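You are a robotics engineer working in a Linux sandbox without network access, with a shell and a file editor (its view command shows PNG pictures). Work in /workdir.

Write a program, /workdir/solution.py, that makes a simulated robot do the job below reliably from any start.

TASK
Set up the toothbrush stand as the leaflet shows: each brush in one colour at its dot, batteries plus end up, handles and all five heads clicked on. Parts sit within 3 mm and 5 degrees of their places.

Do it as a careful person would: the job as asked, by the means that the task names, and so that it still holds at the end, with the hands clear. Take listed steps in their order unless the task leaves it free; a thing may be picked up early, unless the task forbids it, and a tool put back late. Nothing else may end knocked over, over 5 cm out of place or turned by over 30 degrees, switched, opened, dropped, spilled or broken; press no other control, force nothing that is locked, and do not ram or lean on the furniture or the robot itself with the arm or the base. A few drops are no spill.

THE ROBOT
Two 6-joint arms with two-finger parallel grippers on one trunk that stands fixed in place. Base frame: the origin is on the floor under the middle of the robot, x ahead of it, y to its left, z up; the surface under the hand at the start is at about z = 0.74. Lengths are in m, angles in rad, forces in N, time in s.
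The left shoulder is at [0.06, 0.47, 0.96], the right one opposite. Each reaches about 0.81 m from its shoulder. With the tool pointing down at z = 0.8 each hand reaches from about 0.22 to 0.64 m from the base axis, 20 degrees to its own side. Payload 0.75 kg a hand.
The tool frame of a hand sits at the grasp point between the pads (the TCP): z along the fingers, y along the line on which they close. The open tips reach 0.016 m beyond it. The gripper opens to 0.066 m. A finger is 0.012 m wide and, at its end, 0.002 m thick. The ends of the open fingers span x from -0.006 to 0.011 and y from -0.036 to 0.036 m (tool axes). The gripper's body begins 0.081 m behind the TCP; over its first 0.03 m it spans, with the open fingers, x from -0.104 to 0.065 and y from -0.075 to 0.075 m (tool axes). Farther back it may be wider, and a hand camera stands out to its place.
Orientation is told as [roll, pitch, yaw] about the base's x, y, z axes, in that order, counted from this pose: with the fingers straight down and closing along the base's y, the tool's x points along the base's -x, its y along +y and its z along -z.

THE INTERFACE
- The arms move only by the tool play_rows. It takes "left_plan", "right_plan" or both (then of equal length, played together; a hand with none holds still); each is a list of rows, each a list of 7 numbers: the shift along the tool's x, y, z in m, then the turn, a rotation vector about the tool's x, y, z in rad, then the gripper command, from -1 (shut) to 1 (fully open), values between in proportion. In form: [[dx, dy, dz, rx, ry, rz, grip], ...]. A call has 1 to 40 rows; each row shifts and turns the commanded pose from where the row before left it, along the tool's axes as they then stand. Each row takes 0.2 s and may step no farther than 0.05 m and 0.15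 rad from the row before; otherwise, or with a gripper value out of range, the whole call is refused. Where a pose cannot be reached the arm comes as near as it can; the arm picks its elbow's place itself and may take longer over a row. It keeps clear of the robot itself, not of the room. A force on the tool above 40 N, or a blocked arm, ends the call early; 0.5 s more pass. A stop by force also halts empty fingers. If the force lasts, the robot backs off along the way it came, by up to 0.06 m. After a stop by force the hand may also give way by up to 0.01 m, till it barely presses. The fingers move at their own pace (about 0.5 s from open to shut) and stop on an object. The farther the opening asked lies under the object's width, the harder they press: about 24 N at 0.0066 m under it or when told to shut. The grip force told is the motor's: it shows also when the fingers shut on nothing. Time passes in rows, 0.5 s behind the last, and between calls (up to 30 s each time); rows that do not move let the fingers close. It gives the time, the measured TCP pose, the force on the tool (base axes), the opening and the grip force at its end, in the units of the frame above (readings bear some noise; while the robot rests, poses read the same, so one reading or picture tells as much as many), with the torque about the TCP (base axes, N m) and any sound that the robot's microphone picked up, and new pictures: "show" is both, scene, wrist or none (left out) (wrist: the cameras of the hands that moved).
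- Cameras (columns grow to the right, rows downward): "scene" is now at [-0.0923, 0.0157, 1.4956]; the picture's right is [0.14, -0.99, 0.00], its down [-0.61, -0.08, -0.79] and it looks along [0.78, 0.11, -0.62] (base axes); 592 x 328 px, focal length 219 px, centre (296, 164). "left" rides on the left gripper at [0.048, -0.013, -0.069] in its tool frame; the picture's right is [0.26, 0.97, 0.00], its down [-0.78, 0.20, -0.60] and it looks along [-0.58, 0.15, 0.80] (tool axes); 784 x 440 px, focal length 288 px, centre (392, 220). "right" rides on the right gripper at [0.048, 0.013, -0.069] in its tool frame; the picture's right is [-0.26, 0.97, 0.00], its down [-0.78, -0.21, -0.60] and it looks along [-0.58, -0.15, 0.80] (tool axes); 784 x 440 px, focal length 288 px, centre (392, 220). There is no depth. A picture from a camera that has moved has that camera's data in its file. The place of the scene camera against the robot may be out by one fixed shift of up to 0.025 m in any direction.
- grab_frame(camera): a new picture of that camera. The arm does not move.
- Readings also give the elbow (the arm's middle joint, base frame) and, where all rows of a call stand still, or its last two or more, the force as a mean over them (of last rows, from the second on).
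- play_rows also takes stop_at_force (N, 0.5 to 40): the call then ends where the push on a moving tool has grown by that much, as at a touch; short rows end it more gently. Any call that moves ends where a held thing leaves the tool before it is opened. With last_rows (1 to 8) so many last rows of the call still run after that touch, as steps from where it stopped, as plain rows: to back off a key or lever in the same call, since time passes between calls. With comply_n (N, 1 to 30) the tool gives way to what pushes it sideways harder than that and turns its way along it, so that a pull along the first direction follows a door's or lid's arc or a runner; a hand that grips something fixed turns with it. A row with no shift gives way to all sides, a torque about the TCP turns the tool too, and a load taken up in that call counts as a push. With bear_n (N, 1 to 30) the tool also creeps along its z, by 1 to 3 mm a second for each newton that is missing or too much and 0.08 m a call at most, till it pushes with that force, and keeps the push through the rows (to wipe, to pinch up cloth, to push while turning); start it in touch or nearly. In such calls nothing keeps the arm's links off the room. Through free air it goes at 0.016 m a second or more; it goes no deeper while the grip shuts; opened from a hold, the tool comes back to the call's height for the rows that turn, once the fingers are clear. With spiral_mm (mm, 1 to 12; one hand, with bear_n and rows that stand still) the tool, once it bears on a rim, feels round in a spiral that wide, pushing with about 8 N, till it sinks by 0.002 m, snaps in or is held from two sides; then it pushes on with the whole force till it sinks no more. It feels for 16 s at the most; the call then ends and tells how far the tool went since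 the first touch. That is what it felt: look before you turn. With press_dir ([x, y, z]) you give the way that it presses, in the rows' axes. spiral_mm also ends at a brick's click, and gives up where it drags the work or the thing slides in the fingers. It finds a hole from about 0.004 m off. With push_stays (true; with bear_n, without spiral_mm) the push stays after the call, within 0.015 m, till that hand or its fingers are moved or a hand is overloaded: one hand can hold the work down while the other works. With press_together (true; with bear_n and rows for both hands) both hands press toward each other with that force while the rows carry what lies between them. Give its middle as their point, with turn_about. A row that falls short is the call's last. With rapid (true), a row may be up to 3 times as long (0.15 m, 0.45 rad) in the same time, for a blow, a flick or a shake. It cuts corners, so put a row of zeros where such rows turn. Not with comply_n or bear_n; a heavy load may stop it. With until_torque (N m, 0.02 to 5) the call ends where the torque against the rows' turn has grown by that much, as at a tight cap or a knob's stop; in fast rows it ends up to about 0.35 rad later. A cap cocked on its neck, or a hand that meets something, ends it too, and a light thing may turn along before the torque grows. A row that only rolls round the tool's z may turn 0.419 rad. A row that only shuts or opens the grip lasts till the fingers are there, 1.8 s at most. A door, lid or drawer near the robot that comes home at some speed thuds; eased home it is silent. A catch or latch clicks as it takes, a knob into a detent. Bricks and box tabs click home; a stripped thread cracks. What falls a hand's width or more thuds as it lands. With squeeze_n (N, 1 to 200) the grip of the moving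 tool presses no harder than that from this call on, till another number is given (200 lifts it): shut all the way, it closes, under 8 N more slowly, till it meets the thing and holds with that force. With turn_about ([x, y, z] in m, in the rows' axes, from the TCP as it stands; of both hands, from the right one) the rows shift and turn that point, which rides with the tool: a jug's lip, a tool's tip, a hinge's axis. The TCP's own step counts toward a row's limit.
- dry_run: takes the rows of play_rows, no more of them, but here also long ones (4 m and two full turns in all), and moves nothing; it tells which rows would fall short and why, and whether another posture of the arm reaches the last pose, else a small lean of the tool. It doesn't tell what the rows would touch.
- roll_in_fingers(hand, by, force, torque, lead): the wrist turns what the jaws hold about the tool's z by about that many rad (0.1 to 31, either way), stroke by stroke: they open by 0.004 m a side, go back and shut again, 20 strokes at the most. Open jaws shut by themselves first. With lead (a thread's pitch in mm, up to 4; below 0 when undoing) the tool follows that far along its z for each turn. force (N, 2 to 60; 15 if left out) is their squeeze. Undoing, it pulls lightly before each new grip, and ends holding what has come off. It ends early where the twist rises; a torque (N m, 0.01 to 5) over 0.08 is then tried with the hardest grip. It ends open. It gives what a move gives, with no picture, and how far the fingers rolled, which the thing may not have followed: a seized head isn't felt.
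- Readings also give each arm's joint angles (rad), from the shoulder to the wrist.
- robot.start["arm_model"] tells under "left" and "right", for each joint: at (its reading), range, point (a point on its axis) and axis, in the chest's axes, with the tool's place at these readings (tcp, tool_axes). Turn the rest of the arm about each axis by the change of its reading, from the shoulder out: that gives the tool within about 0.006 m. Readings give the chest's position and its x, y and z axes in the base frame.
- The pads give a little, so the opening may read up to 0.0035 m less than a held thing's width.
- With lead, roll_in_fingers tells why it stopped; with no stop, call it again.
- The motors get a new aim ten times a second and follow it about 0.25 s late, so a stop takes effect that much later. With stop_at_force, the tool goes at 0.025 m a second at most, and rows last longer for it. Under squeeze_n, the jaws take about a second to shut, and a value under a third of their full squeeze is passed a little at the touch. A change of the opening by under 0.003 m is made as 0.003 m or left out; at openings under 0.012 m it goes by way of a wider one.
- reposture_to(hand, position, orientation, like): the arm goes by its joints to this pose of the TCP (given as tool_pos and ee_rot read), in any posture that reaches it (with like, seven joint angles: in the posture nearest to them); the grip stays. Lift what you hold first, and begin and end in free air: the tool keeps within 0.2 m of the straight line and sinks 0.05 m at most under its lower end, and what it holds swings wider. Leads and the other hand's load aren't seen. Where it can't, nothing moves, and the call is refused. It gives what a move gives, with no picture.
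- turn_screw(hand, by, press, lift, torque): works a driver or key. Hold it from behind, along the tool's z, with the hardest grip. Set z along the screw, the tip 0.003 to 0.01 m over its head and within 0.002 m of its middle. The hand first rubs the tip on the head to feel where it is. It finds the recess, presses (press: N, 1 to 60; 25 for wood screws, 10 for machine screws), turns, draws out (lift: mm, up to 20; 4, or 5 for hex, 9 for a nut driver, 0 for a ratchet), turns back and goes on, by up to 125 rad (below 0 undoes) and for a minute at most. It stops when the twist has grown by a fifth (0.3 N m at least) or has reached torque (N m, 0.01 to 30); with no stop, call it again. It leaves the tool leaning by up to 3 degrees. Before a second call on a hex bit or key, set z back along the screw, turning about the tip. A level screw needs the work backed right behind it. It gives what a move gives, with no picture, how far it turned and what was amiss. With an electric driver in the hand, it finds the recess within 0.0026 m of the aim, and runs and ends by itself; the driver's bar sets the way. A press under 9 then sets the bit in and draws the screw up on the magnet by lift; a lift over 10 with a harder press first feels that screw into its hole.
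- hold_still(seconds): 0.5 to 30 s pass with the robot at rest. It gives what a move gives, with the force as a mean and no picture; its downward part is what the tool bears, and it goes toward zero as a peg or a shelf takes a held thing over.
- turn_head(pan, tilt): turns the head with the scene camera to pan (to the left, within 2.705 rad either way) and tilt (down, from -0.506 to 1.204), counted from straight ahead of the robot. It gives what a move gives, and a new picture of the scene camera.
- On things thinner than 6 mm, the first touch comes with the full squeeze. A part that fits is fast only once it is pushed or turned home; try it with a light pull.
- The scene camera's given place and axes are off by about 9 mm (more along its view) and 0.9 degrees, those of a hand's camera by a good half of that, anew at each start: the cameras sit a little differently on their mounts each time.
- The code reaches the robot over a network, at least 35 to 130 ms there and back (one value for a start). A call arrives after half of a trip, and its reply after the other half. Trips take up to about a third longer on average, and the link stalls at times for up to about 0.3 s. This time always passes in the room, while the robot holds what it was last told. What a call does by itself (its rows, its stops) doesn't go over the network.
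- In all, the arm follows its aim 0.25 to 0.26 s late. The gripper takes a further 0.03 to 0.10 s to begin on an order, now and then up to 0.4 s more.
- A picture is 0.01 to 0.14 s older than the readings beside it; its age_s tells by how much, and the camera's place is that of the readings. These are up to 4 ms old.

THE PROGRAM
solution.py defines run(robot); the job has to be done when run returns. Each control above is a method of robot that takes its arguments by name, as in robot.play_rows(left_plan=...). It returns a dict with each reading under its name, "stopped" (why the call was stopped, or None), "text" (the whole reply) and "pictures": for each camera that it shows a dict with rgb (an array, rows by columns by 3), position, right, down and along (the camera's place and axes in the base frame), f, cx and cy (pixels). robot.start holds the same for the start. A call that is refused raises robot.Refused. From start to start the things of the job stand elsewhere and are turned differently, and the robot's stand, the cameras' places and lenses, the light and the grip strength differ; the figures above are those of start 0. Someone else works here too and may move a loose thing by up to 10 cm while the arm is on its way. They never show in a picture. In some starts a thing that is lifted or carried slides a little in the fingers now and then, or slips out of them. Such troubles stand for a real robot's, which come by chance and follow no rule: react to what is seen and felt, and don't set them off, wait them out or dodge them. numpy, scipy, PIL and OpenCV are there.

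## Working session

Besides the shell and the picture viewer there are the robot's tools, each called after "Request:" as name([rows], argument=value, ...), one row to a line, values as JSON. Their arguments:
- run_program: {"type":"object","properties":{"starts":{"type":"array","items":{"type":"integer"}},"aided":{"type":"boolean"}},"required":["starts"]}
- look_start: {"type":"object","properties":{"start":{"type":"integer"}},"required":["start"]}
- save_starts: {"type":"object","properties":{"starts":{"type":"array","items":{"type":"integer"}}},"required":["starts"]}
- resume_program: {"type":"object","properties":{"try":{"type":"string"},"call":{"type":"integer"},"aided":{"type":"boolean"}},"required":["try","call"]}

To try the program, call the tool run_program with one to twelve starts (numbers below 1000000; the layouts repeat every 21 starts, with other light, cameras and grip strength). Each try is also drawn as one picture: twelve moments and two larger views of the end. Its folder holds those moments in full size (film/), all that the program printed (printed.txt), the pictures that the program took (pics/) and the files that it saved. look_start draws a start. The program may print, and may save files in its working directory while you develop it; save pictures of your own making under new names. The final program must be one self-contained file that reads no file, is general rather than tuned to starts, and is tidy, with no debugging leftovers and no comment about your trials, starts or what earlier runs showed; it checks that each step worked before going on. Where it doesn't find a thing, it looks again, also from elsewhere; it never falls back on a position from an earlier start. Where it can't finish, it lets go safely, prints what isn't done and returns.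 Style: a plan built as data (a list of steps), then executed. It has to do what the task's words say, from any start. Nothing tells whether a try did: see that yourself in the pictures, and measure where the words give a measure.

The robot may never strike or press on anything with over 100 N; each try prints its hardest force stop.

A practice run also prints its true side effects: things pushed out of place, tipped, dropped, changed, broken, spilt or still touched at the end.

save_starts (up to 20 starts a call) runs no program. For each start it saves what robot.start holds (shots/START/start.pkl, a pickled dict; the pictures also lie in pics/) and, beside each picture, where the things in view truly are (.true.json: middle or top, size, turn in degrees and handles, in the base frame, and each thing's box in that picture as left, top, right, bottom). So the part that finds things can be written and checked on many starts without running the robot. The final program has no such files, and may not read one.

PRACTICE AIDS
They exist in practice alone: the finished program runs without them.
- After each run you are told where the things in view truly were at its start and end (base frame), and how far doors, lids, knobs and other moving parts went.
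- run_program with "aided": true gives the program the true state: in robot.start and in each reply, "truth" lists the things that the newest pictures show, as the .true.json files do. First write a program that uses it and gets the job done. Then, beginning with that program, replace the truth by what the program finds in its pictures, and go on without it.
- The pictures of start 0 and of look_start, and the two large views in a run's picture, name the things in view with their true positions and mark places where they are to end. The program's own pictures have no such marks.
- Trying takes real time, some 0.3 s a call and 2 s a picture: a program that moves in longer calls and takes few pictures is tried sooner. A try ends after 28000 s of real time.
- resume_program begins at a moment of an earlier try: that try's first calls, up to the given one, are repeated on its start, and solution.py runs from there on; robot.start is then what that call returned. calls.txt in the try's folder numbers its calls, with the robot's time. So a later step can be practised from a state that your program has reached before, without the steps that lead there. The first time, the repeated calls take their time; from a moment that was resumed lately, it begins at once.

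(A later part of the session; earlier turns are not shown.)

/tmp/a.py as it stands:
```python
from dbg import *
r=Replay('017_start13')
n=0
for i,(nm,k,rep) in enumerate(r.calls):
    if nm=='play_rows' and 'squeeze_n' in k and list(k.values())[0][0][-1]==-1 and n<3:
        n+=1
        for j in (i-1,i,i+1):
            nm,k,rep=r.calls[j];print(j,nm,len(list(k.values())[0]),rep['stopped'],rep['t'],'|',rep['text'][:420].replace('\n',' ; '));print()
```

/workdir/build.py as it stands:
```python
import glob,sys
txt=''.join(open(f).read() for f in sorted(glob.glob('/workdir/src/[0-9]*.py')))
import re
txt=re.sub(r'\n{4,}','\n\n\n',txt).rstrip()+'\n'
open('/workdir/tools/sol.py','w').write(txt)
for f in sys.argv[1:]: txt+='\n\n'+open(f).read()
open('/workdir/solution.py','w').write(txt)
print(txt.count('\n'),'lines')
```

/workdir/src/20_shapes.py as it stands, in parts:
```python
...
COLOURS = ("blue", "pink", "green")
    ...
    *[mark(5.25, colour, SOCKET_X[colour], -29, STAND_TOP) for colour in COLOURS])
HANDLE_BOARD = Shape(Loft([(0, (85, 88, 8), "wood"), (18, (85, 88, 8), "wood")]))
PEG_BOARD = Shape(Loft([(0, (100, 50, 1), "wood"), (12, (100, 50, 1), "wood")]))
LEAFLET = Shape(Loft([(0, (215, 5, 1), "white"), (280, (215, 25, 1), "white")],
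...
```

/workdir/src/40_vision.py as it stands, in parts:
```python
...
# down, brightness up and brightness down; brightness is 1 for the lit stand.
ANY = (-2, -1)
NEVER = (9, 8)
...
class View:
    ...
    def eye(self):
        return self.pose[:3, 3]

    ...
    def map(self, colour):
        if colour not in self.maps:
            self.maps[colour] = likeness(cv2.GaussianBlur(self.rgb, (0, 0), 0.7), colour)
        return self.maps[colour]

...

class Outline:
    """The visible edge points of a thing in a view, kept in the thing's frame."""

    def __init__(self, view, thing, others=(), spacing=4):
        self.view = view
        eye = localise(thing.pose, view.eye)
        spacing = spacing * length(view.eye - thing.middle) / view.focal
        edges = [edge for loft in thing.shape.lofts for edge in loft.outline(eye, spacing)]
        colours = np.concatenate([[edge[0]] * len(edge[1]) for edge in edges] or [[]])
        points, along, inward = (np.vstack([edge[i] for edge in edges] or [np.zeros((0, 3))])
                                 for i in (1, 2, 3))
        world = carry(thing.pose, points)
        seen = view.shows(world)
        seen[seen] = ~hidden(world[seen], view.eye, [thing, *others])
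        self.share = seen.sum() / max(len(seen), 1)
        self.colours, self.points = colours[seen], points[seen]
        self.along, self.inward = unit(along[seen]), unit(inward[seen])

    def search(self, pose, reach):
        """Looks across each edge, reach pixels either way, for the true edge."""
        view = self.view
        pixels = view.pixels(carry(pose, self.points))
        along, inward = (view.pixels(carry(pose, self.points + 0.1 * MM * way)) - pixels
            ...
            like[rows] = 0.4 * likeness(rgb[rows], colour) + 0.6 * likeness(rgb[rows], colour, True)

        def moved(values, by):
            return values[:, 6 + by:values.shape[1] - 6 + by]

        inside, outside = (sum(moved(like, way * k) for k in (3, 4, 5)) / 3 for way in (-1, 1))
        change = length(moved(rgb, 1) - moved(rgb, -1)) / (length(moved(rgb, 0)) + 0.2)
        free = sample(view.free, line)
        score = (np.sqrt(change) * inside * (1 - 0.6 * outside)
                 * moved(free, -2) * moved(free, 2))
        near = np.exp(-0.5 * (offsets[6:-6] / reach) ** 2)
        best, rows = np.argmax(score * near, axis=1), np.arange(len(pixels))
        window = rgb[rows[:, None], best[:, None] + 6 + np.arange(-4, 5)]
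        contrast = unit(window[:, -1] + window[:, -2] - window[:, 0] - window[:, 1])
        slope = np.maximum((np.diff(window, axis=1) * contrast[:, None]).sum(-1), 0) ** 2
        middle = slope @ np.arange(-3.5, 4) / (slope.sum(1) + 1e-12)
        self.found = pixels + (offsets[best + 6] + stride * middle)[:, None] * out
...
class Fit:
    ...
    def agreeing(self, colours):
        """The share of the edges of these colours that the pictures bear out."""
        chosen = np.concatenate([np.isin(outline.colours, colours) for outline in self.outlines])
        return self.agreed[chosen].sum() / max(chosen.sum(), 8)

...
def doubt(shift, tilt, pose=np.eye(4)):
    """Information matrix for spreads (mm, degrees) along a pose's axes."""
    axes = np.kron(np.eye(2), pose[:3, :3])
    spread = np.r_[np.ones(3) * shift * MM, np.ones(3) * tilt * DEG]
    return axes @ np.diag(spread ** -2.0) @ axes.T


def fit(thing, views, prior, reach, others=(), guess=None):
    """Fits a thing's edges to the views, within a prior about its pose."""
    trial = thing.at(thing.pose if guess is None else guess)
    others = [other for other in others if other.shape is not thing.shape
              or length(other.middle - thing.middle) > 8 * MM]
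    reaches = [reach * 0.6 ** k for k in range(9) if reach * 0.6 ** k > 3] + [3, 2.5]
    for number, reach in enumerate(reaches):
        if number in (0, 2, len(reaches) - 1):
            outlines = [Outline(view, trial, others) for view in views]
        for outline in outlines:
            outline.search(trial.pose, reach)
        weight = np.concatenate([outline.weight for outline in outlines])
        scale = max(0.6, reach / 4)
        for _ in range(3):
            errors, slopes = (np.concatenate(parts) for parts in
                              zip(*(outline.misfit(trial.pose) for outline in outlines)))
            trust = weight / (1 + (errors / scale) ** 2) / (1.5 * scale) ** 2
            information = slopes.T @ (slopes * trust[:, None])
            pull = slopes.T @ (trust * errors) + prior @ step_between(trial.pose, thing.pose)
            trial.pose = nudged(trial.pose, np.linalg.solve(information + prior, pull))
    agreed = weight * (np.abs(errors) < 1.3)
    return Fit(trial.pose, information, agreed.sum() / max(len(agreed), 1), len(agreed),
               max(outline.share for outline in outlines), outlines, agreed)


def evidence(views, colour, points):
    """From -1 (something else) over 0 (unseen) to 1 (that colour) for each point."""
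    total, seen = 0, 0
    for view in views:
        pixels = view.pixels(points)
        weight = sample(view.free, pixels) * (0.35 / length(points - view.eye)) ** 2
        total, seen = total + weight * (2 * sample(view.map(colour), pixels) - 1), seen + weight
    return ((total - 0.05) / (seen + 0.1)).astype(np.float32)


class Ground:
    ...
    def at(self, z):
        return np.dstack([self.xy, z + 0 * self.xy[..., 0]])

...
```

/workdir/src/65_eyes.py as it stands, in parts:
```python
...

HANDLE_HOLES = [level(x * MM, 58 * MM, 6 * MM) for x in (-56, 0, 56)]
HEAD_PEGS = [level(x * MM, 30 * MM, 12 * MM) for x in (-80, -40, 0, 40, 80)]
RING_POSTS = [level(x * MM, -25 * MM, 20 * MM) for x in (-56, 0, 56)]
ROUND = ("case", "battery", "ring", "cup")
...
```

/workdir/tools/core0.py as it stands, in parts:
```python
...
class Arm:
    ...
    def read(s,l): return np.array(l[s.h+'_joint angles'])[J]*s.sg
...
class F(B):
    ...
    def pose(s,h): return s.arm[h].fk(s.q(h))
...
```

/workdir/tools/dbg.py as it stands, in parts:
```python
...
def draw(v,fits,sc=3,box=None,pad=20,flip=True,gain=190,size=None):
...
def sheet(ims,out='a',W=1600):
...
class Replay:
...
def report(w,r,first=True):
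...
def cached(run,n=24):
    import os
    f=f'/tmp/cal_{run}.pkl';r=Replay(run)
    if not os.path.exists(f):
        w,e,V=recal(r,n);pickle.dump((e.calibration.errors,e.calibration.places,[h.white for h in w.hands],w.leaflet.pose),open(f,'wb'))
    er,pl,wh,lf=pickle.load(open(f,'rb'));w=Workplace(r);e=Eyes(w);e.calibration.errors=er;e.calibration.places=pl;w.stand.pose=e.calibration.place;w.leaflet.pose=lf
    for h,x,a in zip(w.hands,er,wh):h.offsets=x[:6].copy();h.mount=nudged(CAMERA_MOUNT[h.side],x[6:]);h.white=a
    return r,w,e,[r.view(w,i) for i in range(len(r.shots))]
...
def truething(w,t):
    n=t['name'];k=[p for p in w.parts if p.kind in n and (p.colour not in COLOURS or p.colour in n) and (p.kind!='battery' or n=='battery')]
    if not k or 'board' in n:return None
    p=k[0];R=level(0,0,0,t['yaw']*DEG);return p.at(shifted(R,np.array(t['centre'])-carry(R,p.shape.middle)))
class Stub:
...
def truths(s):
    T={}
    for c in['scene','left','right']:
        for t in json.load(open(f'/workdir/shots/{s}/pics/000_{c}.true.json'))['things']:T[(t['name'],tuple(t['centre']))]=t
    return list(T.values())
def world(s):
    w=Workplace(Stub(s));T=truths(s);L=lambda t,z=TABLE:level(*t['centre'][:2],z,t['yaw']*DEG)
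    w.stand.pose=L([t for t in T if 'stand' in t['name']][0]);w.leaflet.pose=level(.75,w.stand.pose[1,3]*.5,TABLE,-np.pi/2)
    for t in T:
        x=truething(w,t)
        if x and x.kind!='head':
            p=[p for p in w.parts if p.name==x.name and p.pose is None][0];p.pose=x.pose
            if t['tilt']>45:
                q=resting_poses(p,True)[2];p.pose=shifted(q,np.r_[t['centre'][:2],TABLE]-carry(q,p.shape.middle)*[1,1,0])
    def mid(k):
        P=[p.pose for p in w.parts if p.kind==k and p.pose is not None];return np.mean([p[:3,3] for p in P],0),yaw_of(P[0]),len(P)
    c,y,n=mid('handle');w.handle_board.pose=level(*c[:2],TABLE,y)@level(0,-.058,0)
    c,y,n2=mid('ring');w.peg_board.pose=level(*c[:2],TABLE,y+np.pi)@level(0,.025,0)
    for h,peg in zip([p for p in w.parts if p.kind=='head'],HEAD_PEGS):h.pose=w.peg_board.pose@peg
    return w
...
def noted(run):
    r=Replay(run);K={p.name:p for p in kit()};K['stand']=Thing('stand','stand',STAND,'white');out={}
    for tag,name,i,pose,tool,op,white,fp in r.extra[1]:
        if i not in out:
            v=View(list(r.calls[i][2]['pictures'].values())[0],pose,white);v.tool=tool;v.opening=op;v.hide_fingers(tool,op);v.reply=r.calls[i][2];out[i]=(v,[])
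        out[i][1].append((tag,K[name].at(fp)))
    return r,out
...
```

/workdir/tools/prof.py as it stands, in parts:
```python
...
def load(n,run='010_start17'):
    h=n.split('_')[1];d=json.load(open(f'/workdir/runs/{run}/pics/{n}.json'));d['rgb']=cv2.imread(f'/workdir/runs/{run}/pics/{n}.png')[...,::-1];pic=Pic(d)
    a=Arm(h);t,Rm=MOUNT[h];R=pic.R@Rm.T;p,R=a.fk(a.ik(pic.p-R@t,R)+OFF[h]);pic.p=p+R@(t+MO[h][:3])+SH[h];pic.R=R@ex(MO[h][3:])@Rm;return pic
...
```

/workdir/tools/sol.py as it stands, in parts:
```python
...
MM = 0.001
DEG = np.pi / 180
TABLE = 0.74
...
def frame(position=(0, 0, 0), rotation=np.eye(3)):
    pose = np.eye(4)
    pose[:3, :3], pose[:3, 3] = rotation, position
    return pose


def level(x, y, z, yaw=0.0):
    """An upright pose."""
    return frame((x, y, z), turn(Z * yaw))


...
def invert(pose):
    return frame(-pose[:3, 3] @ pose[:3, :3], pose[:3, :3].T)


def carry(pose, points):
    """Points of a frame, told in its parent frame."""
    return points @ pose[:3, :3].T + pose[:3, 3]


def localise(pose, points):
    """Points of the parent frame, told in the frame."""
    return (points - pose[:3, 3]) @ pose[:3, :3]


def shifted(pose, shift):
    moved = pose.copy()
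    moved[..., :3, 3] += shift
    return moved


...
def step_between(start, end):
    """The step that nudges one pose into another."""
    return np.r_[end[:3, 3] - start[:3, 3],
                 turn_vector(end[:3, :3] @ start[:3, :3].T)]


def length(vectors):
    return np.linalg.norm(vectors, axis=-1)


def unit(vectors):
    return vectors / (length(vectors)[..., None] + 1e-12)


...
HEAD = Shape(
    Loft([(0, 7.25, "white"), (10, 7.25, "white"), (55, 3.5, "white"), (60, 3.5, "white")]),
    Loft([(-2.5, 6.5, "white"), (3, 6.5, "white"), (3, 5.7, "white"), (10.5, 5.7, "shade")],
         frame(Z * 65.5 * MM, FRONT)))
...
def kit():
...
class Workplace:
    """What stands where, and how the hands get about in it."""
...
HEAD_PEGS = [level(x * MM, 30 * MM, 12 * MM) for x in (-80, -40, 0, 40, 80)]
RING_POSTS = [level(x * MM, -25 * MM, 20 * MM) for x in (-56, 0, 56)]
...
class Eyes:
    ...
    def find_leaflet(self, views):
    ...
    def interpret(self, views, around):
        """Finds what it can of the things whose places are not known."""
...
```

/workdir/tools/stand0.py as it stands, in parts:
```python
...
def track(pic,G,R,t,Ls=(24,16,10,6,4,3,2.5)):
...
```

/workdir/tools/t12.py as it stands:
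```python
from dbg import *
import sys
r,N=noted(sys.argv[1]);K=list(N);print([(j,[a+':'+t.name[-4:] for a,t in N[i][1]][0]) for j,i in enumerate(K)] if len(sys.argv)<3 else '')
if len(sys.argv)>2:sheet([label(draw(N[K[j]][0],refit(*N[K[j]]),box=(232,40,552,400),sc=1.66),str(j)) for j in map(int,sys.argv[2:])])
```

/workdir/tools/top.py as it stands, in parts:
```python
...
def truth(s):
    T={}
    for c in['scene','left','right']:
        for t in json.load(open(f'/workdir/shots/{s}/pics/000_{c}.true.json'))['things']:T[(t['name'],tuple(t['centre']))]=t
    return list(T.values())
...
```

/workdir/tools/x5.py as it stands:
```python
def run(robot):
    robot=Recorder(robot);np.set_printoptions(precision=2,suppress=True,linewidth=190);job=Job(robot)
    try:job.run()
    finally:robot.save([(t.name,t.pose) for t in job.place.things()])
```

```bash
cd /workdir/tools; sed -i "s/K\['stand'\]=Thing('stand','stand',STAND,'white');/K.update({t.name:t for t in Workplace(r).fixtures});/" dbg.py; cp /tmp/a.py a_.py; python a_.py; python t12.py 017_start13 | tail -c 500
```

```text
106 play_rows 6 None 177.8 | t: 177.8 ; left_tool_pos: [0.5013, 0.1057, 0.7863] ; left_ee_rot: [0.005, -0.225, -1.599] ; left_wrist_force: [-1.4, 1.2, 12.7] ; left_wrist_torque: [0.21, -0.03, 0.08] ; left_opening: 0.036 ; left_finger_force: 0.0 ; left_joint angles: [0.627, 0.89, 0.0, 1.098, 0.211, 1.031, -1.07] ; left_elbow: [0.2789, 0.311, 1.1029] ; right_tool_pos: [0.3286, -0.5497, 1.0363] ; right_ee_rot: [0.002, 0.014, -0.302] ; right_wrist_force: [-0.8, 0.5, 0.3]

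107 play_rows 6 None 179.8 | t: 179.8 ; left_tool_pos: [0.5071, 0.1079, 0.7862] ; left_ee_rot: [0.023, -0.231, -1.597] ; left_wrist_force: [2.8, -0.5, 9.8] ; left_mean force: [2.64, -0.89, 9.93] ; left_wrist_torque: [0.07, 0.05, -0.06] ; left_opening: 0.0 ; left_finger_force: 23.9 ; left_joint angles: [0.62, 0.89, 0.0, 1.098, 0.209, 1.014, -1.075] ; left_elbow: [0.2799, 0.313, 1.1019] ; right_tool_pos: [0.3286, -0.5497, 1.0363] ; right_ee_rot: [0.002, 0.014, -0.302] ; 

108 play_rows 19 None 184.2 | t: 184.2 ; left_tool_pos: [0.41, 0.0515, 0.79] ; left_ee_rot: [0.002, -0.246, -1.565] ; left_wrist_force: [4.9, -4.9, -3.5] ; left_mean force: [4.57, -4.78, -2.5] ; left_wrist_torque: [0.04, 0.03, -0.01] ; left_opening: 0.0 ; left_finger_force: 24.1 ; left_joint angles: [0.813, 0.761, 0.0, 1.342, 0.216, 0.867, -0.878] ; left_elbow: [0.232, 0.2879, 1.1359] ; right_tool_pos: [0.3286, -0.5497, 1.0363] ; right_ee_rot: [0.002, 0.014, -0.302] ; r

134 play_rows 6 None 263.8 | t: 263.8 ; left_tool_pos: [0.5059, 0.1057, 0.7757] ; left_ee_rot: [0.035, -0.234, -1.599] ; left_wrist_force: [-1.7, 0.6, 4.3] ; left_wrist_torque: [0.12, 0.15, -0.04] ; left_opening: 0.0371 ; left_finger_force: 0.4 ; left_joint angles: [0.625, 0.902, 0.0, 1.114, 0.209, 0.974, -1.075] ; left_elbow: [0.281, 0.3108, 1.099] ; right_tool_pos: [0.3293, -0.5496, 1.037] ; right_ee_rot: [-0.003, 0.008, -0.3] ; right_wrist_force: [-0.2, 0.1, 0.0] ; 

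135 play_rows 6 None 265.7 | t: 265.7 ; left_tool_pos: [0.5044, 0.1043, 0.7761] ; left_ee_rot: [0.031, -0.233, -1.602] ; left_wrist_force: [-6.5, 3.0, 7.5] ; left_mean force: [-5.77, 2.87, 6.81] ; left_wrist_torque: [-0.11, -0.07, 0.06] ; left_opening: 0.0314 ; left_finger_force: 31.1 ; left_joint angles: [0.628, 0.902, 0.0, 1.112, 0.209, 0.977, -1.073] ; left_elbow: [0.2801, 0.3098, 1.0988] ; right_tool_pos: [0.3293, -0.5496, 1.0369] ; right_ee_rot: [-0.003, 0.008, 

136 play_rows 19 None 270.1 | t: 270.1 ; left_tool_pos: [0.4559, 0.0875, 0.7779] ; left_ee_rot: [0.059, -0.227, -1.508] ; left_wrist_force: [11.7, 2.4, 0.3] ; left_mean force: [13.16, 2.95, -1.07] ; left_wrist_torque: [0.04, -0.22, -0.16] ; left_opening: 0.0314 ; left_finger_force: 30.8 ; left_joint angles: [0.726, 0.787, 0.0, 1.335, 0.159, 0.822, -0.873] ; left_elbow: [0.2501, 0.301, 1.13] ; right_tool_pos: [0.3293, -0.5497, 1.037] ; right_ee_rot: [-0.003, 0.01, -0.3

162 play_rows 6 None 354.0 | t: 354.0 ; left_tool_pos: [0.4517, 0.0855, 0.7761] ; left_ee_rot: [-0.038, -0.173, 1.648] ; left_wrist_force: [-2.3, 2.1, 0.7] ; left_wrist_torque: [0.12, 0.08, -0.02] ; left_opening: 0.037 ; left_finger_force: 0.1 ; left_joint angles: [0.826, 1.012, 0.0, 0.883, -0.14, 1.36, 2.506] ; left_elbow: [0.2539, 0.26, 1.068] ; right_tool_pos: [0.329, -0.5497, 1.0373] ; right_ee_rot: [-0.003, 0.007, -0.298] ; right_wrist_force: [-0.1, 0.6, 0.5] ; ri

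163 play_rows 6 None 355.9 | t: 355.9 ; left_tool_pos: [0.4512, 0.0853, 0.776] ; left_ee_rot: [-0.037, -0.175, 1.648] ; left_wrist_force: [-6.1, 7.2, 3.3] ; left_mean force: [-5.98, 6.14, 2.95] ; left_wrist_torque: [-0.29, -0.36, -0.01] ; left_opening: 0.031 ; left_finger_force: 30.9 ; left_joint angles: [0.826, 1.014, 0.0, 0.881, -0.138, 1.363, 2.506] ; left_elbow: [0.2539, 0.26, 1.068] ; right_tool_pos: [0.329, -0.5497, 1.0372] ; right_ee_rot: [-0.003, 0.008, -0.29

164 play_rows 16 None 359.7 | t: 359.7 ; left_tool_pos: [0.4138, 0.0689, 0.7768] ; left_ee_rot: [-0.052, -0.173, 1.751] ; left_wrist_force: [9.1, 2.7, -1.9] ; left_mean force: [11.23, 2.34, -3.55] ; left_wrist_torque: [-0.01, -0.3, 0.08] ; left_opening: 0.0314 ; left_finger_force: 30.7 ; left_joint angles: [0.895, 0.962, 0.0, 0.983, -0.131, 1.326, 2.681] ; left_elbow: [0.235, 0.2511, 1.083] ; right_tool_pos: [0.3289, -0.5497, 1.0371] ; right_ee_rot: [-0.003, 0.008, -0

 (43, 'held:ndle'), (44, 'board:oard'), (45, 'held:ndle'), (46, 'held:ndle'), (47, 'held:ndle'), (48, 'held:ndle'), (49, 'held:ndle'), (50, 'held:ndle'), (51, 'held:ndle'), (52, 'board:oard'), (53, 'board:oard'), (54, 'held:ndle'), (55, 'held:ndle'), (56, 'held:ndle'), (57, 'held:ndle'), (58, 'held:ndle'), (59, 'board:oard'), (60, 'held:ring'), (61, 'pre:ring'), (62, 'held:ring'), (63, 'held:ring'), (64, 'held:ring'), (65, 'held:ring'), (66, 'held:ring'), (67, 'board:oard'), (68, 'board:oard')]
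```

```bash
cd /workdir/tools; sed -i 's/box=(232,40,552,400),sc=1.66/box=(152,40,632,400),sc=1.1/' t12.py; python t12.py 017_start13 59 60 61 67 68 63
```

```text
(no output)
```

View /workdir/view/a.png

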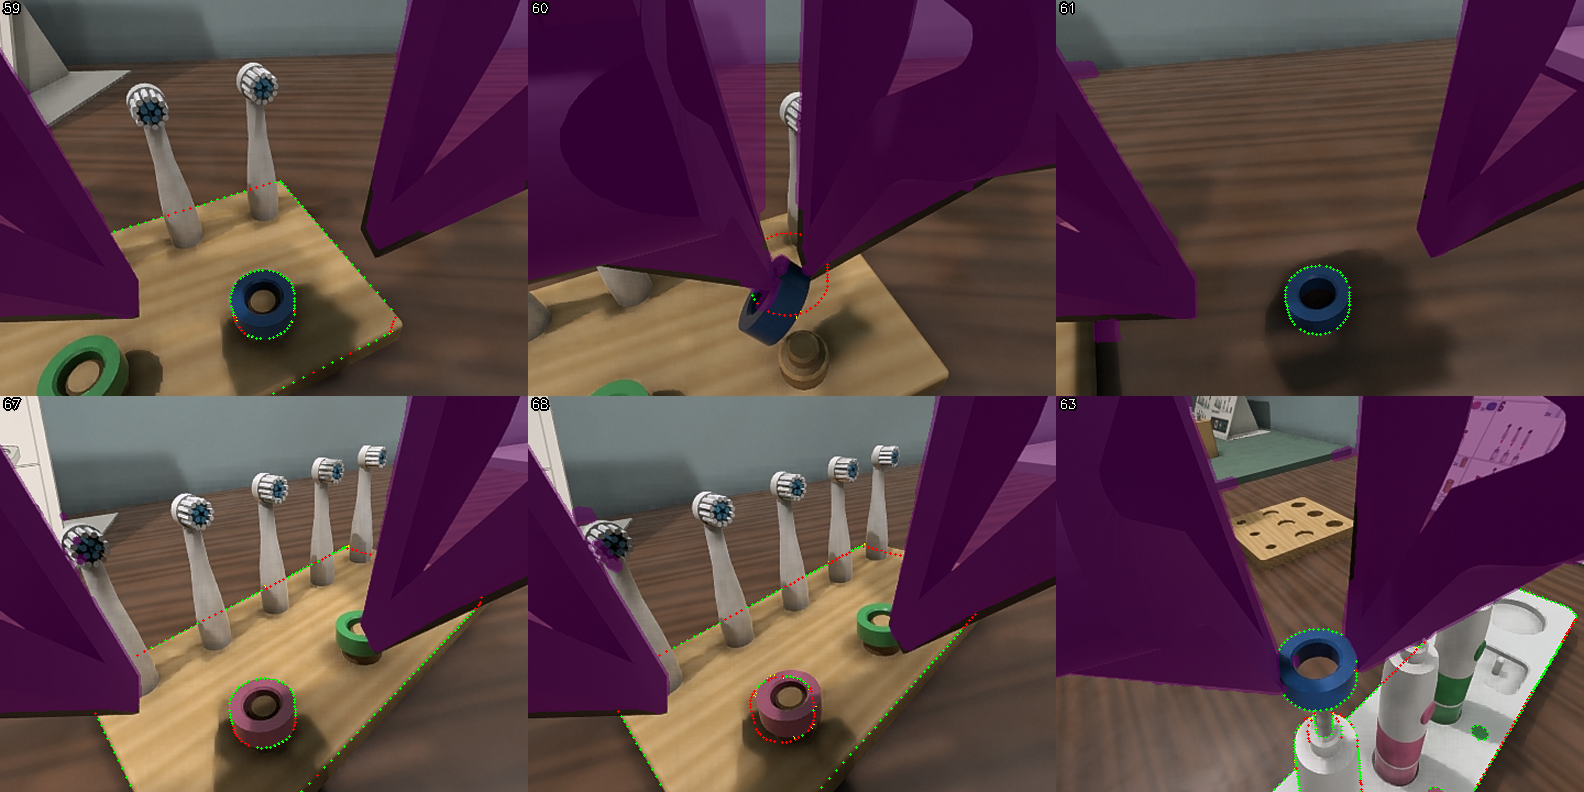

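```bash
cd /workdir/tools; cat > a_.py <<'E'
from dbg import *
r,N=noted('017_start13');K=list(N)
for j in range(K[59]-2,K[60]+1):
    nm,k,rep=r.calls[j]
    if nm=='play_rows':print(j,len(k['right_plan']),np.array(rep['right_tool_pos'])*1e3,rep['right_ee_rot'],rep['right_wrist_force'],rep['right_opening'],rep['stopped'],np.array(k['right_plan'])[:,:3].sum(0)*1e3)
    else:print(j,nm,[(t['name'],t['centre'],t['yaw']) for t in rep['truth'] if 'ring' in t['name'] or 'board' in t['name']])
v,L=N[K[59]];print(v.tool,[t.middle for _,t in L])
print(open('../runs/017_start13/printed.txt').read().split('STEP ring blue')[1])
E
python a_.py
```

```text
530 15 [ 590.1 -217.1  812.6] [-0.051, -0.3, 0.396] [0.3, 0.2, 1.7] 0.066 None [-237.22  361.58  245.83]
531 7 [ 595.  -216.6  804.3] [-0.051, -0.299, 0.398] [-6.8, -3.2, 1.1] 0.066 None [-6.6   1.57  5.84]
532 grab_frame [('blue marker ring', [0.601, -0.221, 0.764], 120.0), ('pink marker ring', [0.546, -0.124, 0.764], 120.0), ('green marker ring', [0.573, -0.172, 0.764], 120.0)]
533 3 [ 596.1 -216.   804.6] [-0.051, -0.306, 0.398] [-3.6, -1.6, 0.7] 0.032 None [0. 0. 0.]
534 4 [ 598.7 -215.2  786.6] [-0.051, -0.304, 0.395] [-5.9, -2.6, 1.9] 0.032 None [ 1.03 -0.82 18.31]
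535 7 [ 602.5 -214.1  777.5] [-0.049, -0.305, 0.386] [-6.4, -2.8, 1.9] 0.032 None [0.55 1.41 9.94]
536 6 [ 606.1 -210.8  782.6] [-0.045, -0.326, 0.384] [0.4, 0.8, 4.3] 0.0082 None [0. 0. 0.]
537 8 [ 601.3 -213.2  794.4] [-0.047, -0.299, 0.393] [6.0, 3.3, -2.4] 0.0082 None [-11.5   -1.98 -31.44]
538 3 [ 599.8 -214.3  812.1] [-0.05, -0.293, 0.395] [1.6, 1.9, -3.3] 0.0082 None [ -6.05  -1.2  -19.09]
539 grab_frame [('blue marker ring', [0.593, -0.216, 0.793], 177.0), ('pink marker ring', [0.542, -0.123, 0.764], 118.0), ('green marker ring', [0.568, -0.172, 0.764], 117.0)]
[[-0.9  -0.35  0.25  0.59]
 [-0.34  0.94  0.09 -0.22]
 [-0.27 -0.   -0.96  0.8 ]
 [ 0.    0.    0.    1.  ]] [array([ 0.6 , -0.16,  0.74]), array([ 0.6 , -0.22,  0.76])]
 [('right', np.float64(0.2), 16, 0.0216)]
  board peg board m0.84 n70 [ 3.5  1.4 -3.2] [-0.  -0.1 -0.3]
  pre blue ring m0.84 n51 [-2.7 -1.5  2.1] [ 0.1 -0.2  0. ]
 grip [  4.2   3.7   5.4  11.1 -19.7  -6.2] 8.2 30.9
  held blue ring m0.06 n34 [-0.1  0.1  0. ] [ 0.   0.1 -0. ]
LOST the blue ring is not where it was
```

```bash
cd /workdir; python - <<'E'
import re
p='src/40_vision.py';s=open(p).read()
s=s.replace('''    """The visible edge points of a thing in a view, kept in the thing's frame."""

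    def __init__(self, view, thing, others=(), spacing=4):
        self.view = view
''','''    """The visible edge points of a thing in a view, kept in its own or another frame."""

    def __init__(self, view, thing, others=(), relative=np.eye(4)):
        self.view = view
''')
s=s.replace("spacing = spacing * length(view.eye - thing.middle) / view.focal","spacing = EDGE_SPACING * length(view.eye - thing.middle) / view.focal")
s=s.replace('''        self.colours, self.points = colours[seen], points[seen]
        self.along, self.inward = unit(along[seen]), unit(inward[seen])

    def search(self, pose, reach):
        """Looks across each edge, reach pixels either way, for the true edge."""
        view = self.view
''','''        self.colours, self.points = colours[seen], carry(relative, points[seen])
        self.along, self.inward = (unit(way[seen]) @ relative[:3, :3].T for way in (along, inward))

    def search(self, pose, reach, credit):
        """Looks across each edge, reach pixels either way, for the true edge.

        Credit is what a sharp edge counts for even where its colour is wrong.
        """
        view = self.view
''')
s=s.replace("score = (np.sqrt(change) * inside * (1 - 0.6 * outside)","score = (np.sqrt(change) * np.maximum(inside * (1 - 0.6 * outside), credit)")
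s=s.replace('''ANY = (-2, -1)''','''EDGE_SPACING = 4
ANY = (-2, -1)''') if False else s
s=s.replace('''class Outline:''','''EDGE_SPACING = 4


class Outline:''')
old=s[s.index('def fit(thing'):s.index('        weight = np.concatenate([outline.weight')]
new='''def fit(thing, views, prior, reach, others=(), guess=None, riders=(), credit=0):
    """Fits the edges of a thing and its riders to the views, within a prior about its pose."""
    trial = thing.at(thing.pose if guess is None else guess)
    others = [other for other in others if other not in riders and (
        other.shape is not thing.shape or length(other.middle - thing.middle) > 8 * MM)]
    places = [np.eye(4), *(invert(thing.pose) @ rider.pose for rider in riders)]
    reaches = [reach * 0.6 ** k for k in range(9) if reach * 0.6 ** k > 3] + [3, 2.5]
    for number, reach in enumerate(reaches):
        if number in (0, 2, len(reaches) - 1):
            group = [one.at(trial.pose @ place) for one, place in zip([thing, *riders], places)]
            outlines = [Outline(view, one, [*others, *(two for two in group if two is not one)], place)
                        for view in views for one, place in zip(group, places)]
        for outline in outlines:
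            outline.search(trial.pose, reach, credit)
'''
s=s.replace(old,new)
s=s.replace('''def evidence(views''','''def track(thing, view, prior, guesses, others=(), riders=()):
    """The best of several fits to one view of a thing that is known to be about there."""
    def worth(found):
        step = step_between(thing.pose, found.pose)
        return found.match + 0.3 * found.agreeing(COLOURS) - 0.01 * step @ prior @ step

    return max((fit(thing, [view], prior, reach, others, guess, riders, 0.3 * (reach < 7))
                for guess, reach in guesses), key=worth)


def evidence(views''')
open(p,'w').write(s)
p='src/20_shapes.py';s=open(p).read()
s=s.replace('(0, (85, 88, 8), "wood")','(0, (85, 88, 8), "shade")').replace('(0, (100, 50, 1), "wood")','(0, (100, 50, 1), "shade")')
open(p,'w').write(s)
E
python build.py tools/x_log.py tools/x5.py; cd tools; cat > t16.py <<'E'
from dbg import *
ims=[]
r,N=noted('017_start11');K=list(N);S=pickle.load(open('../runs/017_start11/log.pkl','rb'))[2][0];S=dict(S)
for j in (2,3):
    v,L=N[K[j]];held=L[0][1];st=L[1][1].at(S['stand'])
    for reach in (4,6,10,20):
        f=track(st,v,doubt(5,.4),[(st.pose,reach)],[held]);print(j,reach,round(f.match,2),round(f.agreeing(COLOURS),2),step_between(st.pose,f.pose)*1e3)
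    f=track(st,v,doubt(5,.4),[(st.pose,x) for x in (4,10,20)],[held]);g=track(held,v,doubt(2,2),[(held.pose,5)]);print(g.match,step_between(held.pose,g.pose)*1e3)
    ims.append(draw(v,[f,g],box=(152,40,632,400),sc=1.1))
r,N=noted('017_start13');K=list(N);S=pickle.load(open('../runs/017_start13/log.pkl','rb'))[2][0];S=dict(S);P={p.name:p for p in kit()}
for j in (59,67,68):
    v,L=N[K[j]];b=L[0][1].at(S['peg board'])
    riders=[P['head'].at(b.pose@p) for p in HEAD_PEGS]+[P[c+' ring'].at(b.pose@p) for c,p in zip(('pink','green','blue') if j==59 else ('pink','green'),RING_POSTS)]
    best=[]
    for dz,reach in ((0,6),(0,12),(0,24),(-5,12),(5,12)):
        t=time.time();f=track(b,v,doubt(6,(.5,.5,2)),[(shifted(b.pose,Z*dz*MM),reach)],riders=riders);print(j,dz,reach,round(f.match,2),f.count,step_between(b.pose,f.pose)*1e3,round(time.time()-t,2));best.append(f)
    ims.append(draw(v,[max(best,key=lambda f:f.match)],box=(152,40,632,400),sc=1.1))
sheet(ims)
E
python t16.py
```

```text
2098 lines
2 4 0.59 0.86 [-0.35  0.07 -0.76  4.06  3.67 -2.18]
2 6 0.59 0.86 [-0.35  0.07 -0.77  4.06  3.66 -2.19]
2 10 0.36 0.41 [ 1.38 -1.08 -1.   -3.49 -2.34  9.18]
2 20 0.49 0.04 [  4.44  -0.08  -3.   -11.31  13.88  -5.33]
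0.4548835362400813 [ 0.07  0.19  0.18  0.37 -4.01 -0.  ]
3 4 0.58 0.89 [-0.86 -0.06 -0.58  3.91  5.97 -2.2 ]
3 6 0.58 0.89 [-0.86 -0.06 -0.58  3.91  5.97 -2.2 ]
3 10 0.34 0.34 [ 1.02 -1.33 -0.9  -4.41 -1.72 10.05]
3 20 0.5 0.0 [  4.15  -0.4   -2.92 -13.13  12.56  -5.26]
0.4939855695558882 [-0.04  0.41  0.26  3.2  -2.73 -0.01]
59 0 6 0.47 436 [ -2.18   0.33   0.49   9.88 -11.57   1.04] 0.09
59 0 12 0.6 442 [ -3.87  -0.26   1.27  13.78 -19.63  -0.33] 0.09
59 0 24 0.67 442 [ -4.64  -0.53   2.07  11.52 -19.14  -3.09] 0.11
59 -5 12 0.48 435 [ -2.25   0.19   0.18  10.98 -16.72   3.  ] 0.09
59 5 12 0.46 442 [-2.75  0.18  1.46  6.57 -3.59  0.39] 0.09
67 0 6 0.24 644 [ -3.72  -1.84   1.07 -10.46  16.98   1.37] 0.1
67 0 12 0.61 647 [ -7.76  -2.41   1.88  -7.54   1.99 -52.37] 0.11
67 0 24 0.62 648 [ -7.68  -2.35   1.62  -5.81  -1.44 -52.62] 0.13
67 -5 12 0.57 648 [ -6.09  -2.03  -0.44   0.46 -19.29 -54.77] 0.11
67 5 12 0.54 644 [ -8.64  -2.74   3.37 -15.44  21.88 -49.16] 0.11
68 0 6 0.25 617 [-3.28 -1.56  0.1  -2.31 18.75 -2.49] 0.1
68 0 12 0.62 629 [ -7.28  -1.97   1.16  -1.69  -4.44 -53.18] 0.11
68 0 24 0.62 632 [ -7.34  -2.     1.23  -2.33  -3.7  -53.01] 0.13
68 -5 12 0.6 628 [ -6.59  -1.82   0.08  -1.12 -15.15 -56.36] 0.11
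68 5 12 0.59 626 [ -8.14  -2.36   2.53  -9.66  12.68 -49.69] 0.11
```

View /workdir/view/a.png

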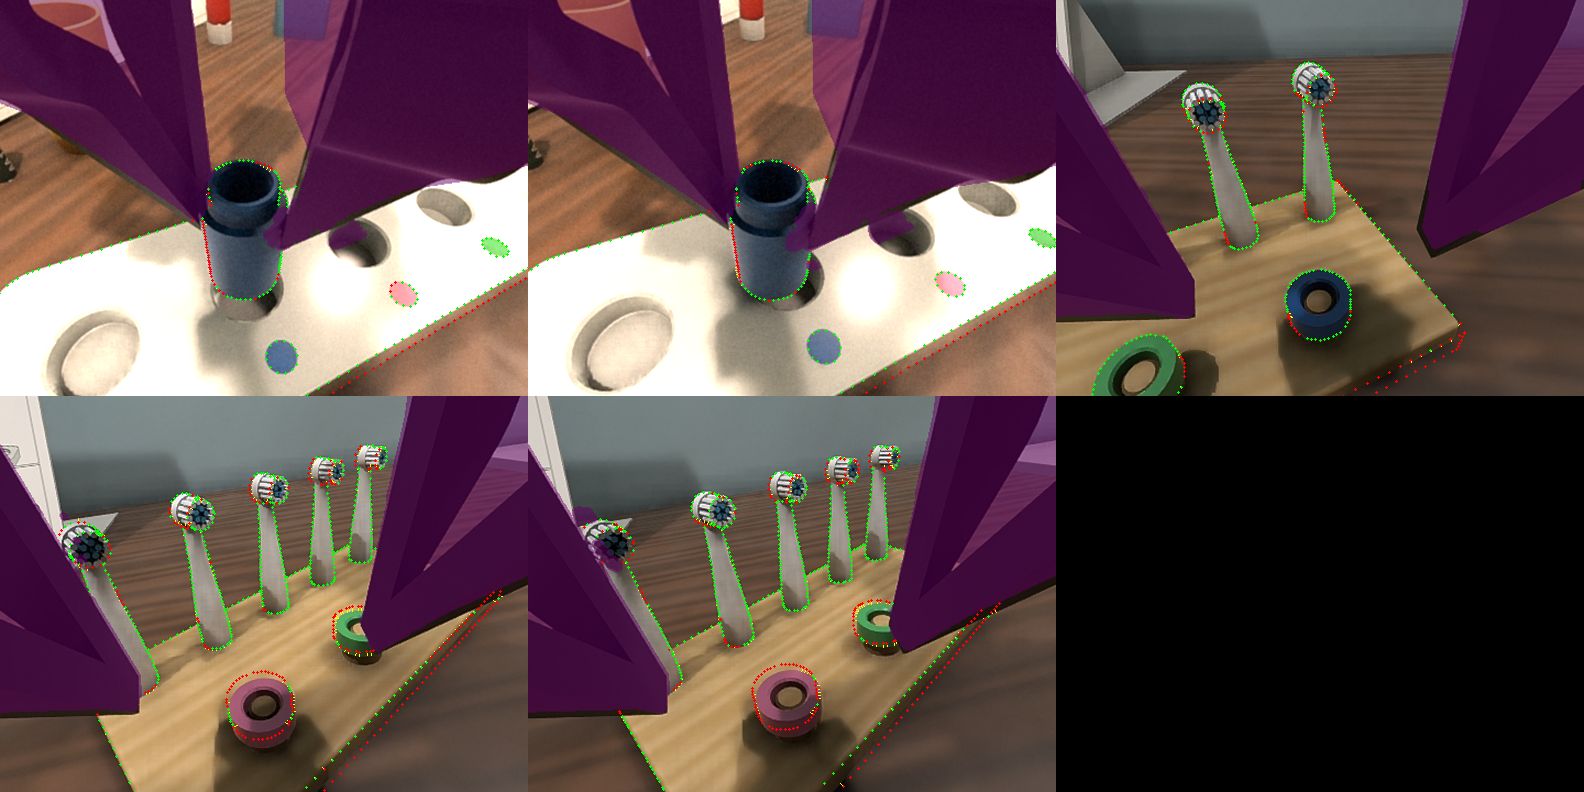

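```bash
cd /workdir/tools; cat > a_.py <<'E'
from dbg import *
import os
A=[];B=[]
for s in sorted(map(int,os.listdir('../shots'))):
    T=truths(s);R=[t for t in T if 'ring' in t['name']];H=[t for t in T if 'head' in t['name'] and 'board' not in t['name']]
    if len(R)==3 and len(H)==5:
        c=np.mean([t['centre'] for t in R],0);P=level(*c[:2],TABLE,np.mean([t['yaw'] for t in H[:1]])*DEG)
        h=localise(P,np.array([t['centre'] for t in H]))*1e3;A.append(h[np.argsort(h[:,0])]);h=localise(P,np.array([t['centre'] for t in R]))*1e3;B.append(h[np.argsort(h[:,0])])
print(len(A),np.mean(A,0),np.mean(B,0),H[0],R[0],set(t['name'] for t in T),sep='\n');print(HEAD.middle*1e3,HEAD.low*1e3,HEAD.high*1e3)
E
python a_.py
```

```text
numpy/_core/fromnumeric.py:3860: RuntimeWarning: Mean of empty slice.
  return _methods._mean(a, axis=axis, dtype=dtype,
numpy/_core/_methods.py:144: RuntimeWarning: invalid value encountered in scalar divide
  ret = ret.dtype.type(ret / rcount)
Traceback (most recent call last):
  File "/workdir/tools/a_.py", line 9, in <module>
    print(len(A),np.mean(A,0),np.mean(B,0),H[0],R[0],set(t['name'] for t in T),sep='\n');print(HEAD.middle*1e3,HEAD.low*1e3,HEAD.high*1e3)
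                                           ~^^^
IndexError: list index out of range
```

```bash
cd /workdir/tools; cat > a_.py <<'E'
from dbg import *
import os
for f in sorted(glob.glob('../runs/*/log.pkl')):
    r=Replay(f.split('/')[2]);T=list(r.truth.values())
    R=[t for t in T if 'ring' in t['name']];H=[t for t in T if 'head' in t['name'] and 'board' not in t['name']]
    if len(R)==3 and H:
        c=np.mean([t['centre'] for t in R],0);P=level(*c[:2],TABLE,np.mean([t['yaw'] for t in H[:1]])*DEG)
        h=localise(P,np.array([t['centre'] for t in H]))*1e3;print(f[8:20],h[np.argsort(h[:,0])].round(1).tolist());HH=H;RR=R
    del r
print(HH[0],RR[0],set(t['name'] for t in T),sep='\n');print(HEAD.middle*1e3,HEAD.low*1e3,HEAD.high*1e3)
E
python a_.py
```

```text
Traceback (most recent call last):
  File "/workdir/tools/a_.py", line 4, in <module>
    r=Replay(f.split('/')[2]);T=list(r.truth.values())
  File "/workdir/tools/dbg.py", line 42, in __init__
    s.start,s.calls,s.extra=pickle.load(open(glob.glob(f'/workdir/runs/{run}/log.pkl')[0],'rb'));s.shots=[];last=s.start;s.truth={}
    ^^^^^^^^^^^^^^^^^^^^^^^
ValueError: too many values to unpack (expected 3)
```

```bash
cd /workdir/tools; sed -i "s#'../runs/\*/log.pkl'#'../runs/01[4-7]*/log.pkl'#" a_.py; python a_.py 2>&1 | cut -c1-700; du -sh ../runs; df -h /workdir | tail -1
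```

```text
014_start0/l [[-79.9, 54.7, 48.0], [-39.6, 54.6, 48.0], [-0.3, 54.4, 48.0]]
014_start10/ [[-79.5, 54.7, 48.0]]
014_start2/l [[-80.3, 54.3, 48.0], [-40.2, 54.2, 48.0], [-0.1, 55.1, 48.0]]
015_start2/l [[-80.3, 54.3, 48.0], [-40.2, 54.2, 48.0], [-0.1, 55.1, 48.0]]
{'name': 'brush head', 'centre': [0.439, -0.059, 0.788], 'size': [0.015, 0.018, 0.072], 'yaw': -87.0, 'tilt': 0, 'foot_top_z': [0.752, 0.824]}
{'name': 'blue marker ring', 'centre': [0.392, -0.198, 0.764], 'size': [0.022, 0.022, 0.008], 'yaw': 93.0, 'tilt': 0, 'foot_top_z': [0.76, 0.768]}
{'green marker ring', 'blue brush handle', 'pink brush handle', 'blue battery case', 'green brush handle', 'pink battery case', 'green battery case', 'peg board', 'pink marker ring', 'toothbrush stand', 'battery', 'leaflet', 'handle board', 'rinsing cup', 'brush head', 'blue marker ring', 'dust hood', 'toothpaste tube'}
[ 0.   -1.63 36.  ] [ -7.25 -10.5    0.  ] [ 7.25  7.25 72.  ]
1.4G	../runs
/dev/vda        252G  2.9G   79G   4% /
```

```bash
cd /workdir/tools; cat > a_.py <<'E'
from dbg import *
for run in ('014_start0','014_start10','014_start2','014_start5','015_start2','017_start13','017_start11'):
    try:r=Replay(run)
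    except Exception:continue
    T=list(r.truth.values());B=[t for t in T if t['name']=='peg board']
    if not B:continue
    b=B[0];P=level(*b['centre'][:2],TABLE,b['yaw']*DEG);print(run,b)
    for k in('ring','head'):print((localise(P,np.array([t['centre'] for t in T if k in t['name']]+[[0,0,0]]))*1e3).round(1)[:-1][:5].tolist())
    B=[t for t in T if t['name']=='handle board']
    if not B:continue
    b=B[0];P=level(*b['centre'][:2],TABLE,b['yaw']*DEG);print(run,b)
    print((localise(P,np.array([t['centre'] for t in T if 'brush handle' in t['name']]+[[0,0,0]]))*1e3).round(1)[:-1][:3].tolist())
E
python a_.py 2>&1 | cut -c1-400
```

```text
017_start13 {'name': 'peg board', 'centre': [0.598, -0.158, 0.752], 'size': [0.2, 0.1, 0.025], 'yaw': -60.0, 'tilt': 0, 'foot_top_z': [0.74, 0.765]}
[[56.1, -28.9, 24.0], [-55.4, -28.0, 24.0], [-0.4, -28.7, 24.0], [44.2, -25.5, 22.0], [48.6, -25.8, 23.0]]
[[-79.5, 26.3, 48.0], [-40.1, 26.6, 48.0], [0.2, 26.4, 48.0], [40.6, 26.2, 48.0], [80.0, 26.6, 48.0]]
017_start13 {'name': 'handle board', 'centre': [0.533, 0.451, 0.749], 'size': [0.17, 0.175, 0.018], 'yaw': -92.0, 'tilt': 0, 'foot_top_z': [0.74, 0.758]}
[[56.0, 58.0, 60.0], [-56.0, 57.1, 60.0], [-0.0, 58.0, 60.0]]
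```

```bash
cd /workdir; sed -i 's/level(x \* MM, 30 \* MM, 12 \* MM)/level(x * MM, 28 * MM, 12 * MM)/; s/level(x \* MM, -25 \* MM, 20 \* MM)/level(x * MM, -28 * MM, 20 * MM)/; s/level(x \* MM, 58 \* MM, 6 \* MM)/level(x * MM, 57.5 * MM, 6 * MM)/' src/65_eyes.py; sed -i 's/(85, 88, 8)/(85, 87.5, 8)/g; s/(100, 50, 1)/(100, 50, 4)/g' src/20_shapes.py; sed -i 's/level(0,.025,0)/level(0,.028,0)/' tools/dbg.py; python build.py tools/x_log.py tools/x5.py; cd tools; python t16.py | tail -15
```

```text
2098 lines
59 0 6 0.74 449 [-2.62  0.53  1.83  1.12 -0.42 -4.75] 0.09
59 0 12 0.71 451 [-2.63  0.48  1.92  0.31 -1.69 -5.26] 0.09
59 0 24 0.71 451 [-2.63  0.47  1.93  0.25 -1.85 -5.33] 0.11
59 -5 12 0.71 450 [-2.63  0.49  1.89  0.59 -1.13 -5.14] 0.1
59 5 12 0.7 451 [-2.63  0.48  1.92  0.36 -1.74 -5.25] 0.1
67 0 6 0.3 650 [ -3.78  -1.2    0.38 -13.19  34.1  -26.31] 0.11
67 0 12 0.67 655 [ -6.25  -1.27   0.71   1.81 -16.1  -47.7 ] 0.12
67 0 24 0.64 652 [ -6.23  -1.3    0.74   1.49 -17.72 -47.27] 0.14
67 -5 12 0.67 652 [ -6.25  -1.42   0.21  -2.96  -9.32 -49.18] 0.12
67 5 12 0.59 650 [ -6.85  -1.5    2.07  -5.72  10.89 -50.48] 0.12
68 0 6 0.3 625 [ -3.91  -1.22   0.37  -7.57  25.59 -21.51] 0.11
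68 0 12 0.65 633 [ -6.03  -1.23   0.76  -1.23 -16.78 -46.65] 0.12
68 0 24 0.68 634 [ -6.05  -1.27   0.72  -2.38 -16.87 -46.7 ] 0.14
68 -5 12 0.67 635 [ -6.19  -1.38   0.42  -6.07 -10.73 -47.94] 0.12
68 5 12 0.63 630 [ -6.55  -1.43   1.73  -6.63   5.92 -48.44] 0.12
```

View /workdir/view/a.png

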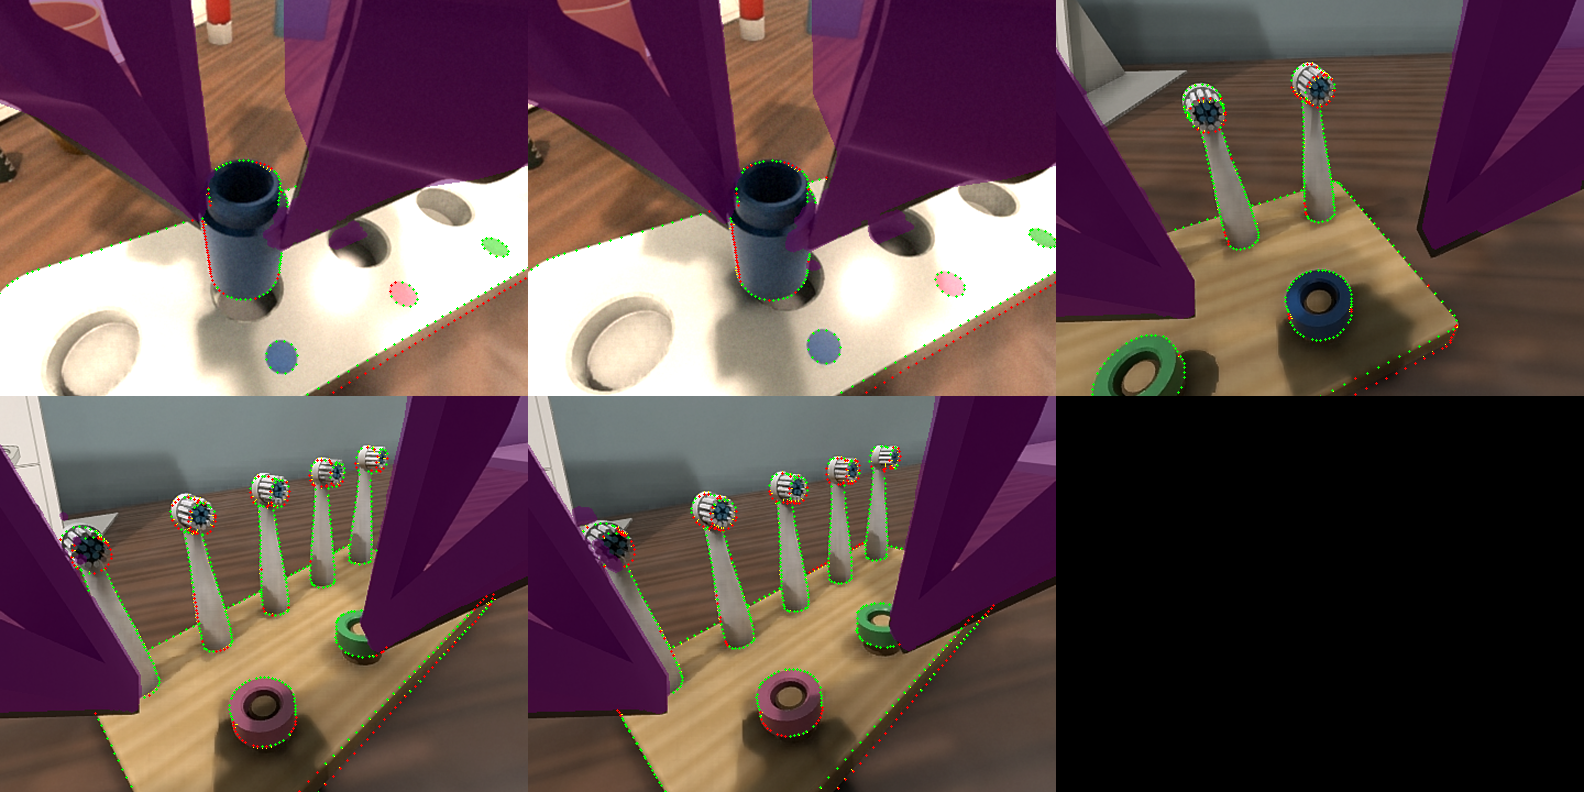

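```bash
cd /workdir/tools; cat > a_.py <<'E'
from dbg import *
import os,collections
for s in sorted(map(int,os.listdir('../shots'))):
    T=truths(s);o=[(t['name'],t['tilt']) for t in T if t['tilt']>5 and truething(Workplace(Stub(s)),t)]
    if o:print(s,o)
print(sorted(map(int,os.listdir('../shots'))))
r,w,e,V=cached('017_start11',20)
n=[i for i,(c,l,rep,k) in enumerate(r.shots)]
N=min(i for _,_,i,*_ in r.extra[1]);V=[v for v,s in zip(V,r.shots) if s[3]<N];print(len(V))
e.find_leaflet(V);e.interpret(V[::-1],None);print(report(w,r),[(p.name,round(getattr(p,'merit',0),2)) for p in w.parts])
E
python a_.py 2>&1 | cut -c1-900
```

```text
3 [('pink battery case', 90)]
[0, 1, 2, 3, 4, 5, 6, 7, 8, 9, 10, 11, 12, 13, 14, 15, 16, 17, 18, 19]
54
['blue case [-5. -1. -6.] yaw0 upFalse', 'MISSING pink handle', 'green case [-4. -1. -5.] yaw0 upFalse'] [('blue case', np.float64(0.59)), ('blue handle', np.float64(0.41)), ('blue ring', np.float64(0.63)), ('pink case', np.float64(0.44)), ('pink handle', 0.42), ('pink ring', np.float64(0.61)), ('green case', np.float64(0.63)), ('green handle', np.float64(0.45)), ('green ring', np.float64(0.7)), ('tube', np.float64(0.68)), ('cup', np.float64(0.68)), ('hood', np.float64(0.51)), ('battery', np.float64(0.63)), ('battery', np.float64(0.63)), ('battery', np.float64(0.56)), ('head', 0), ('head', 0), ('head', 0), ('head', 0), ('head', 0)]
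```

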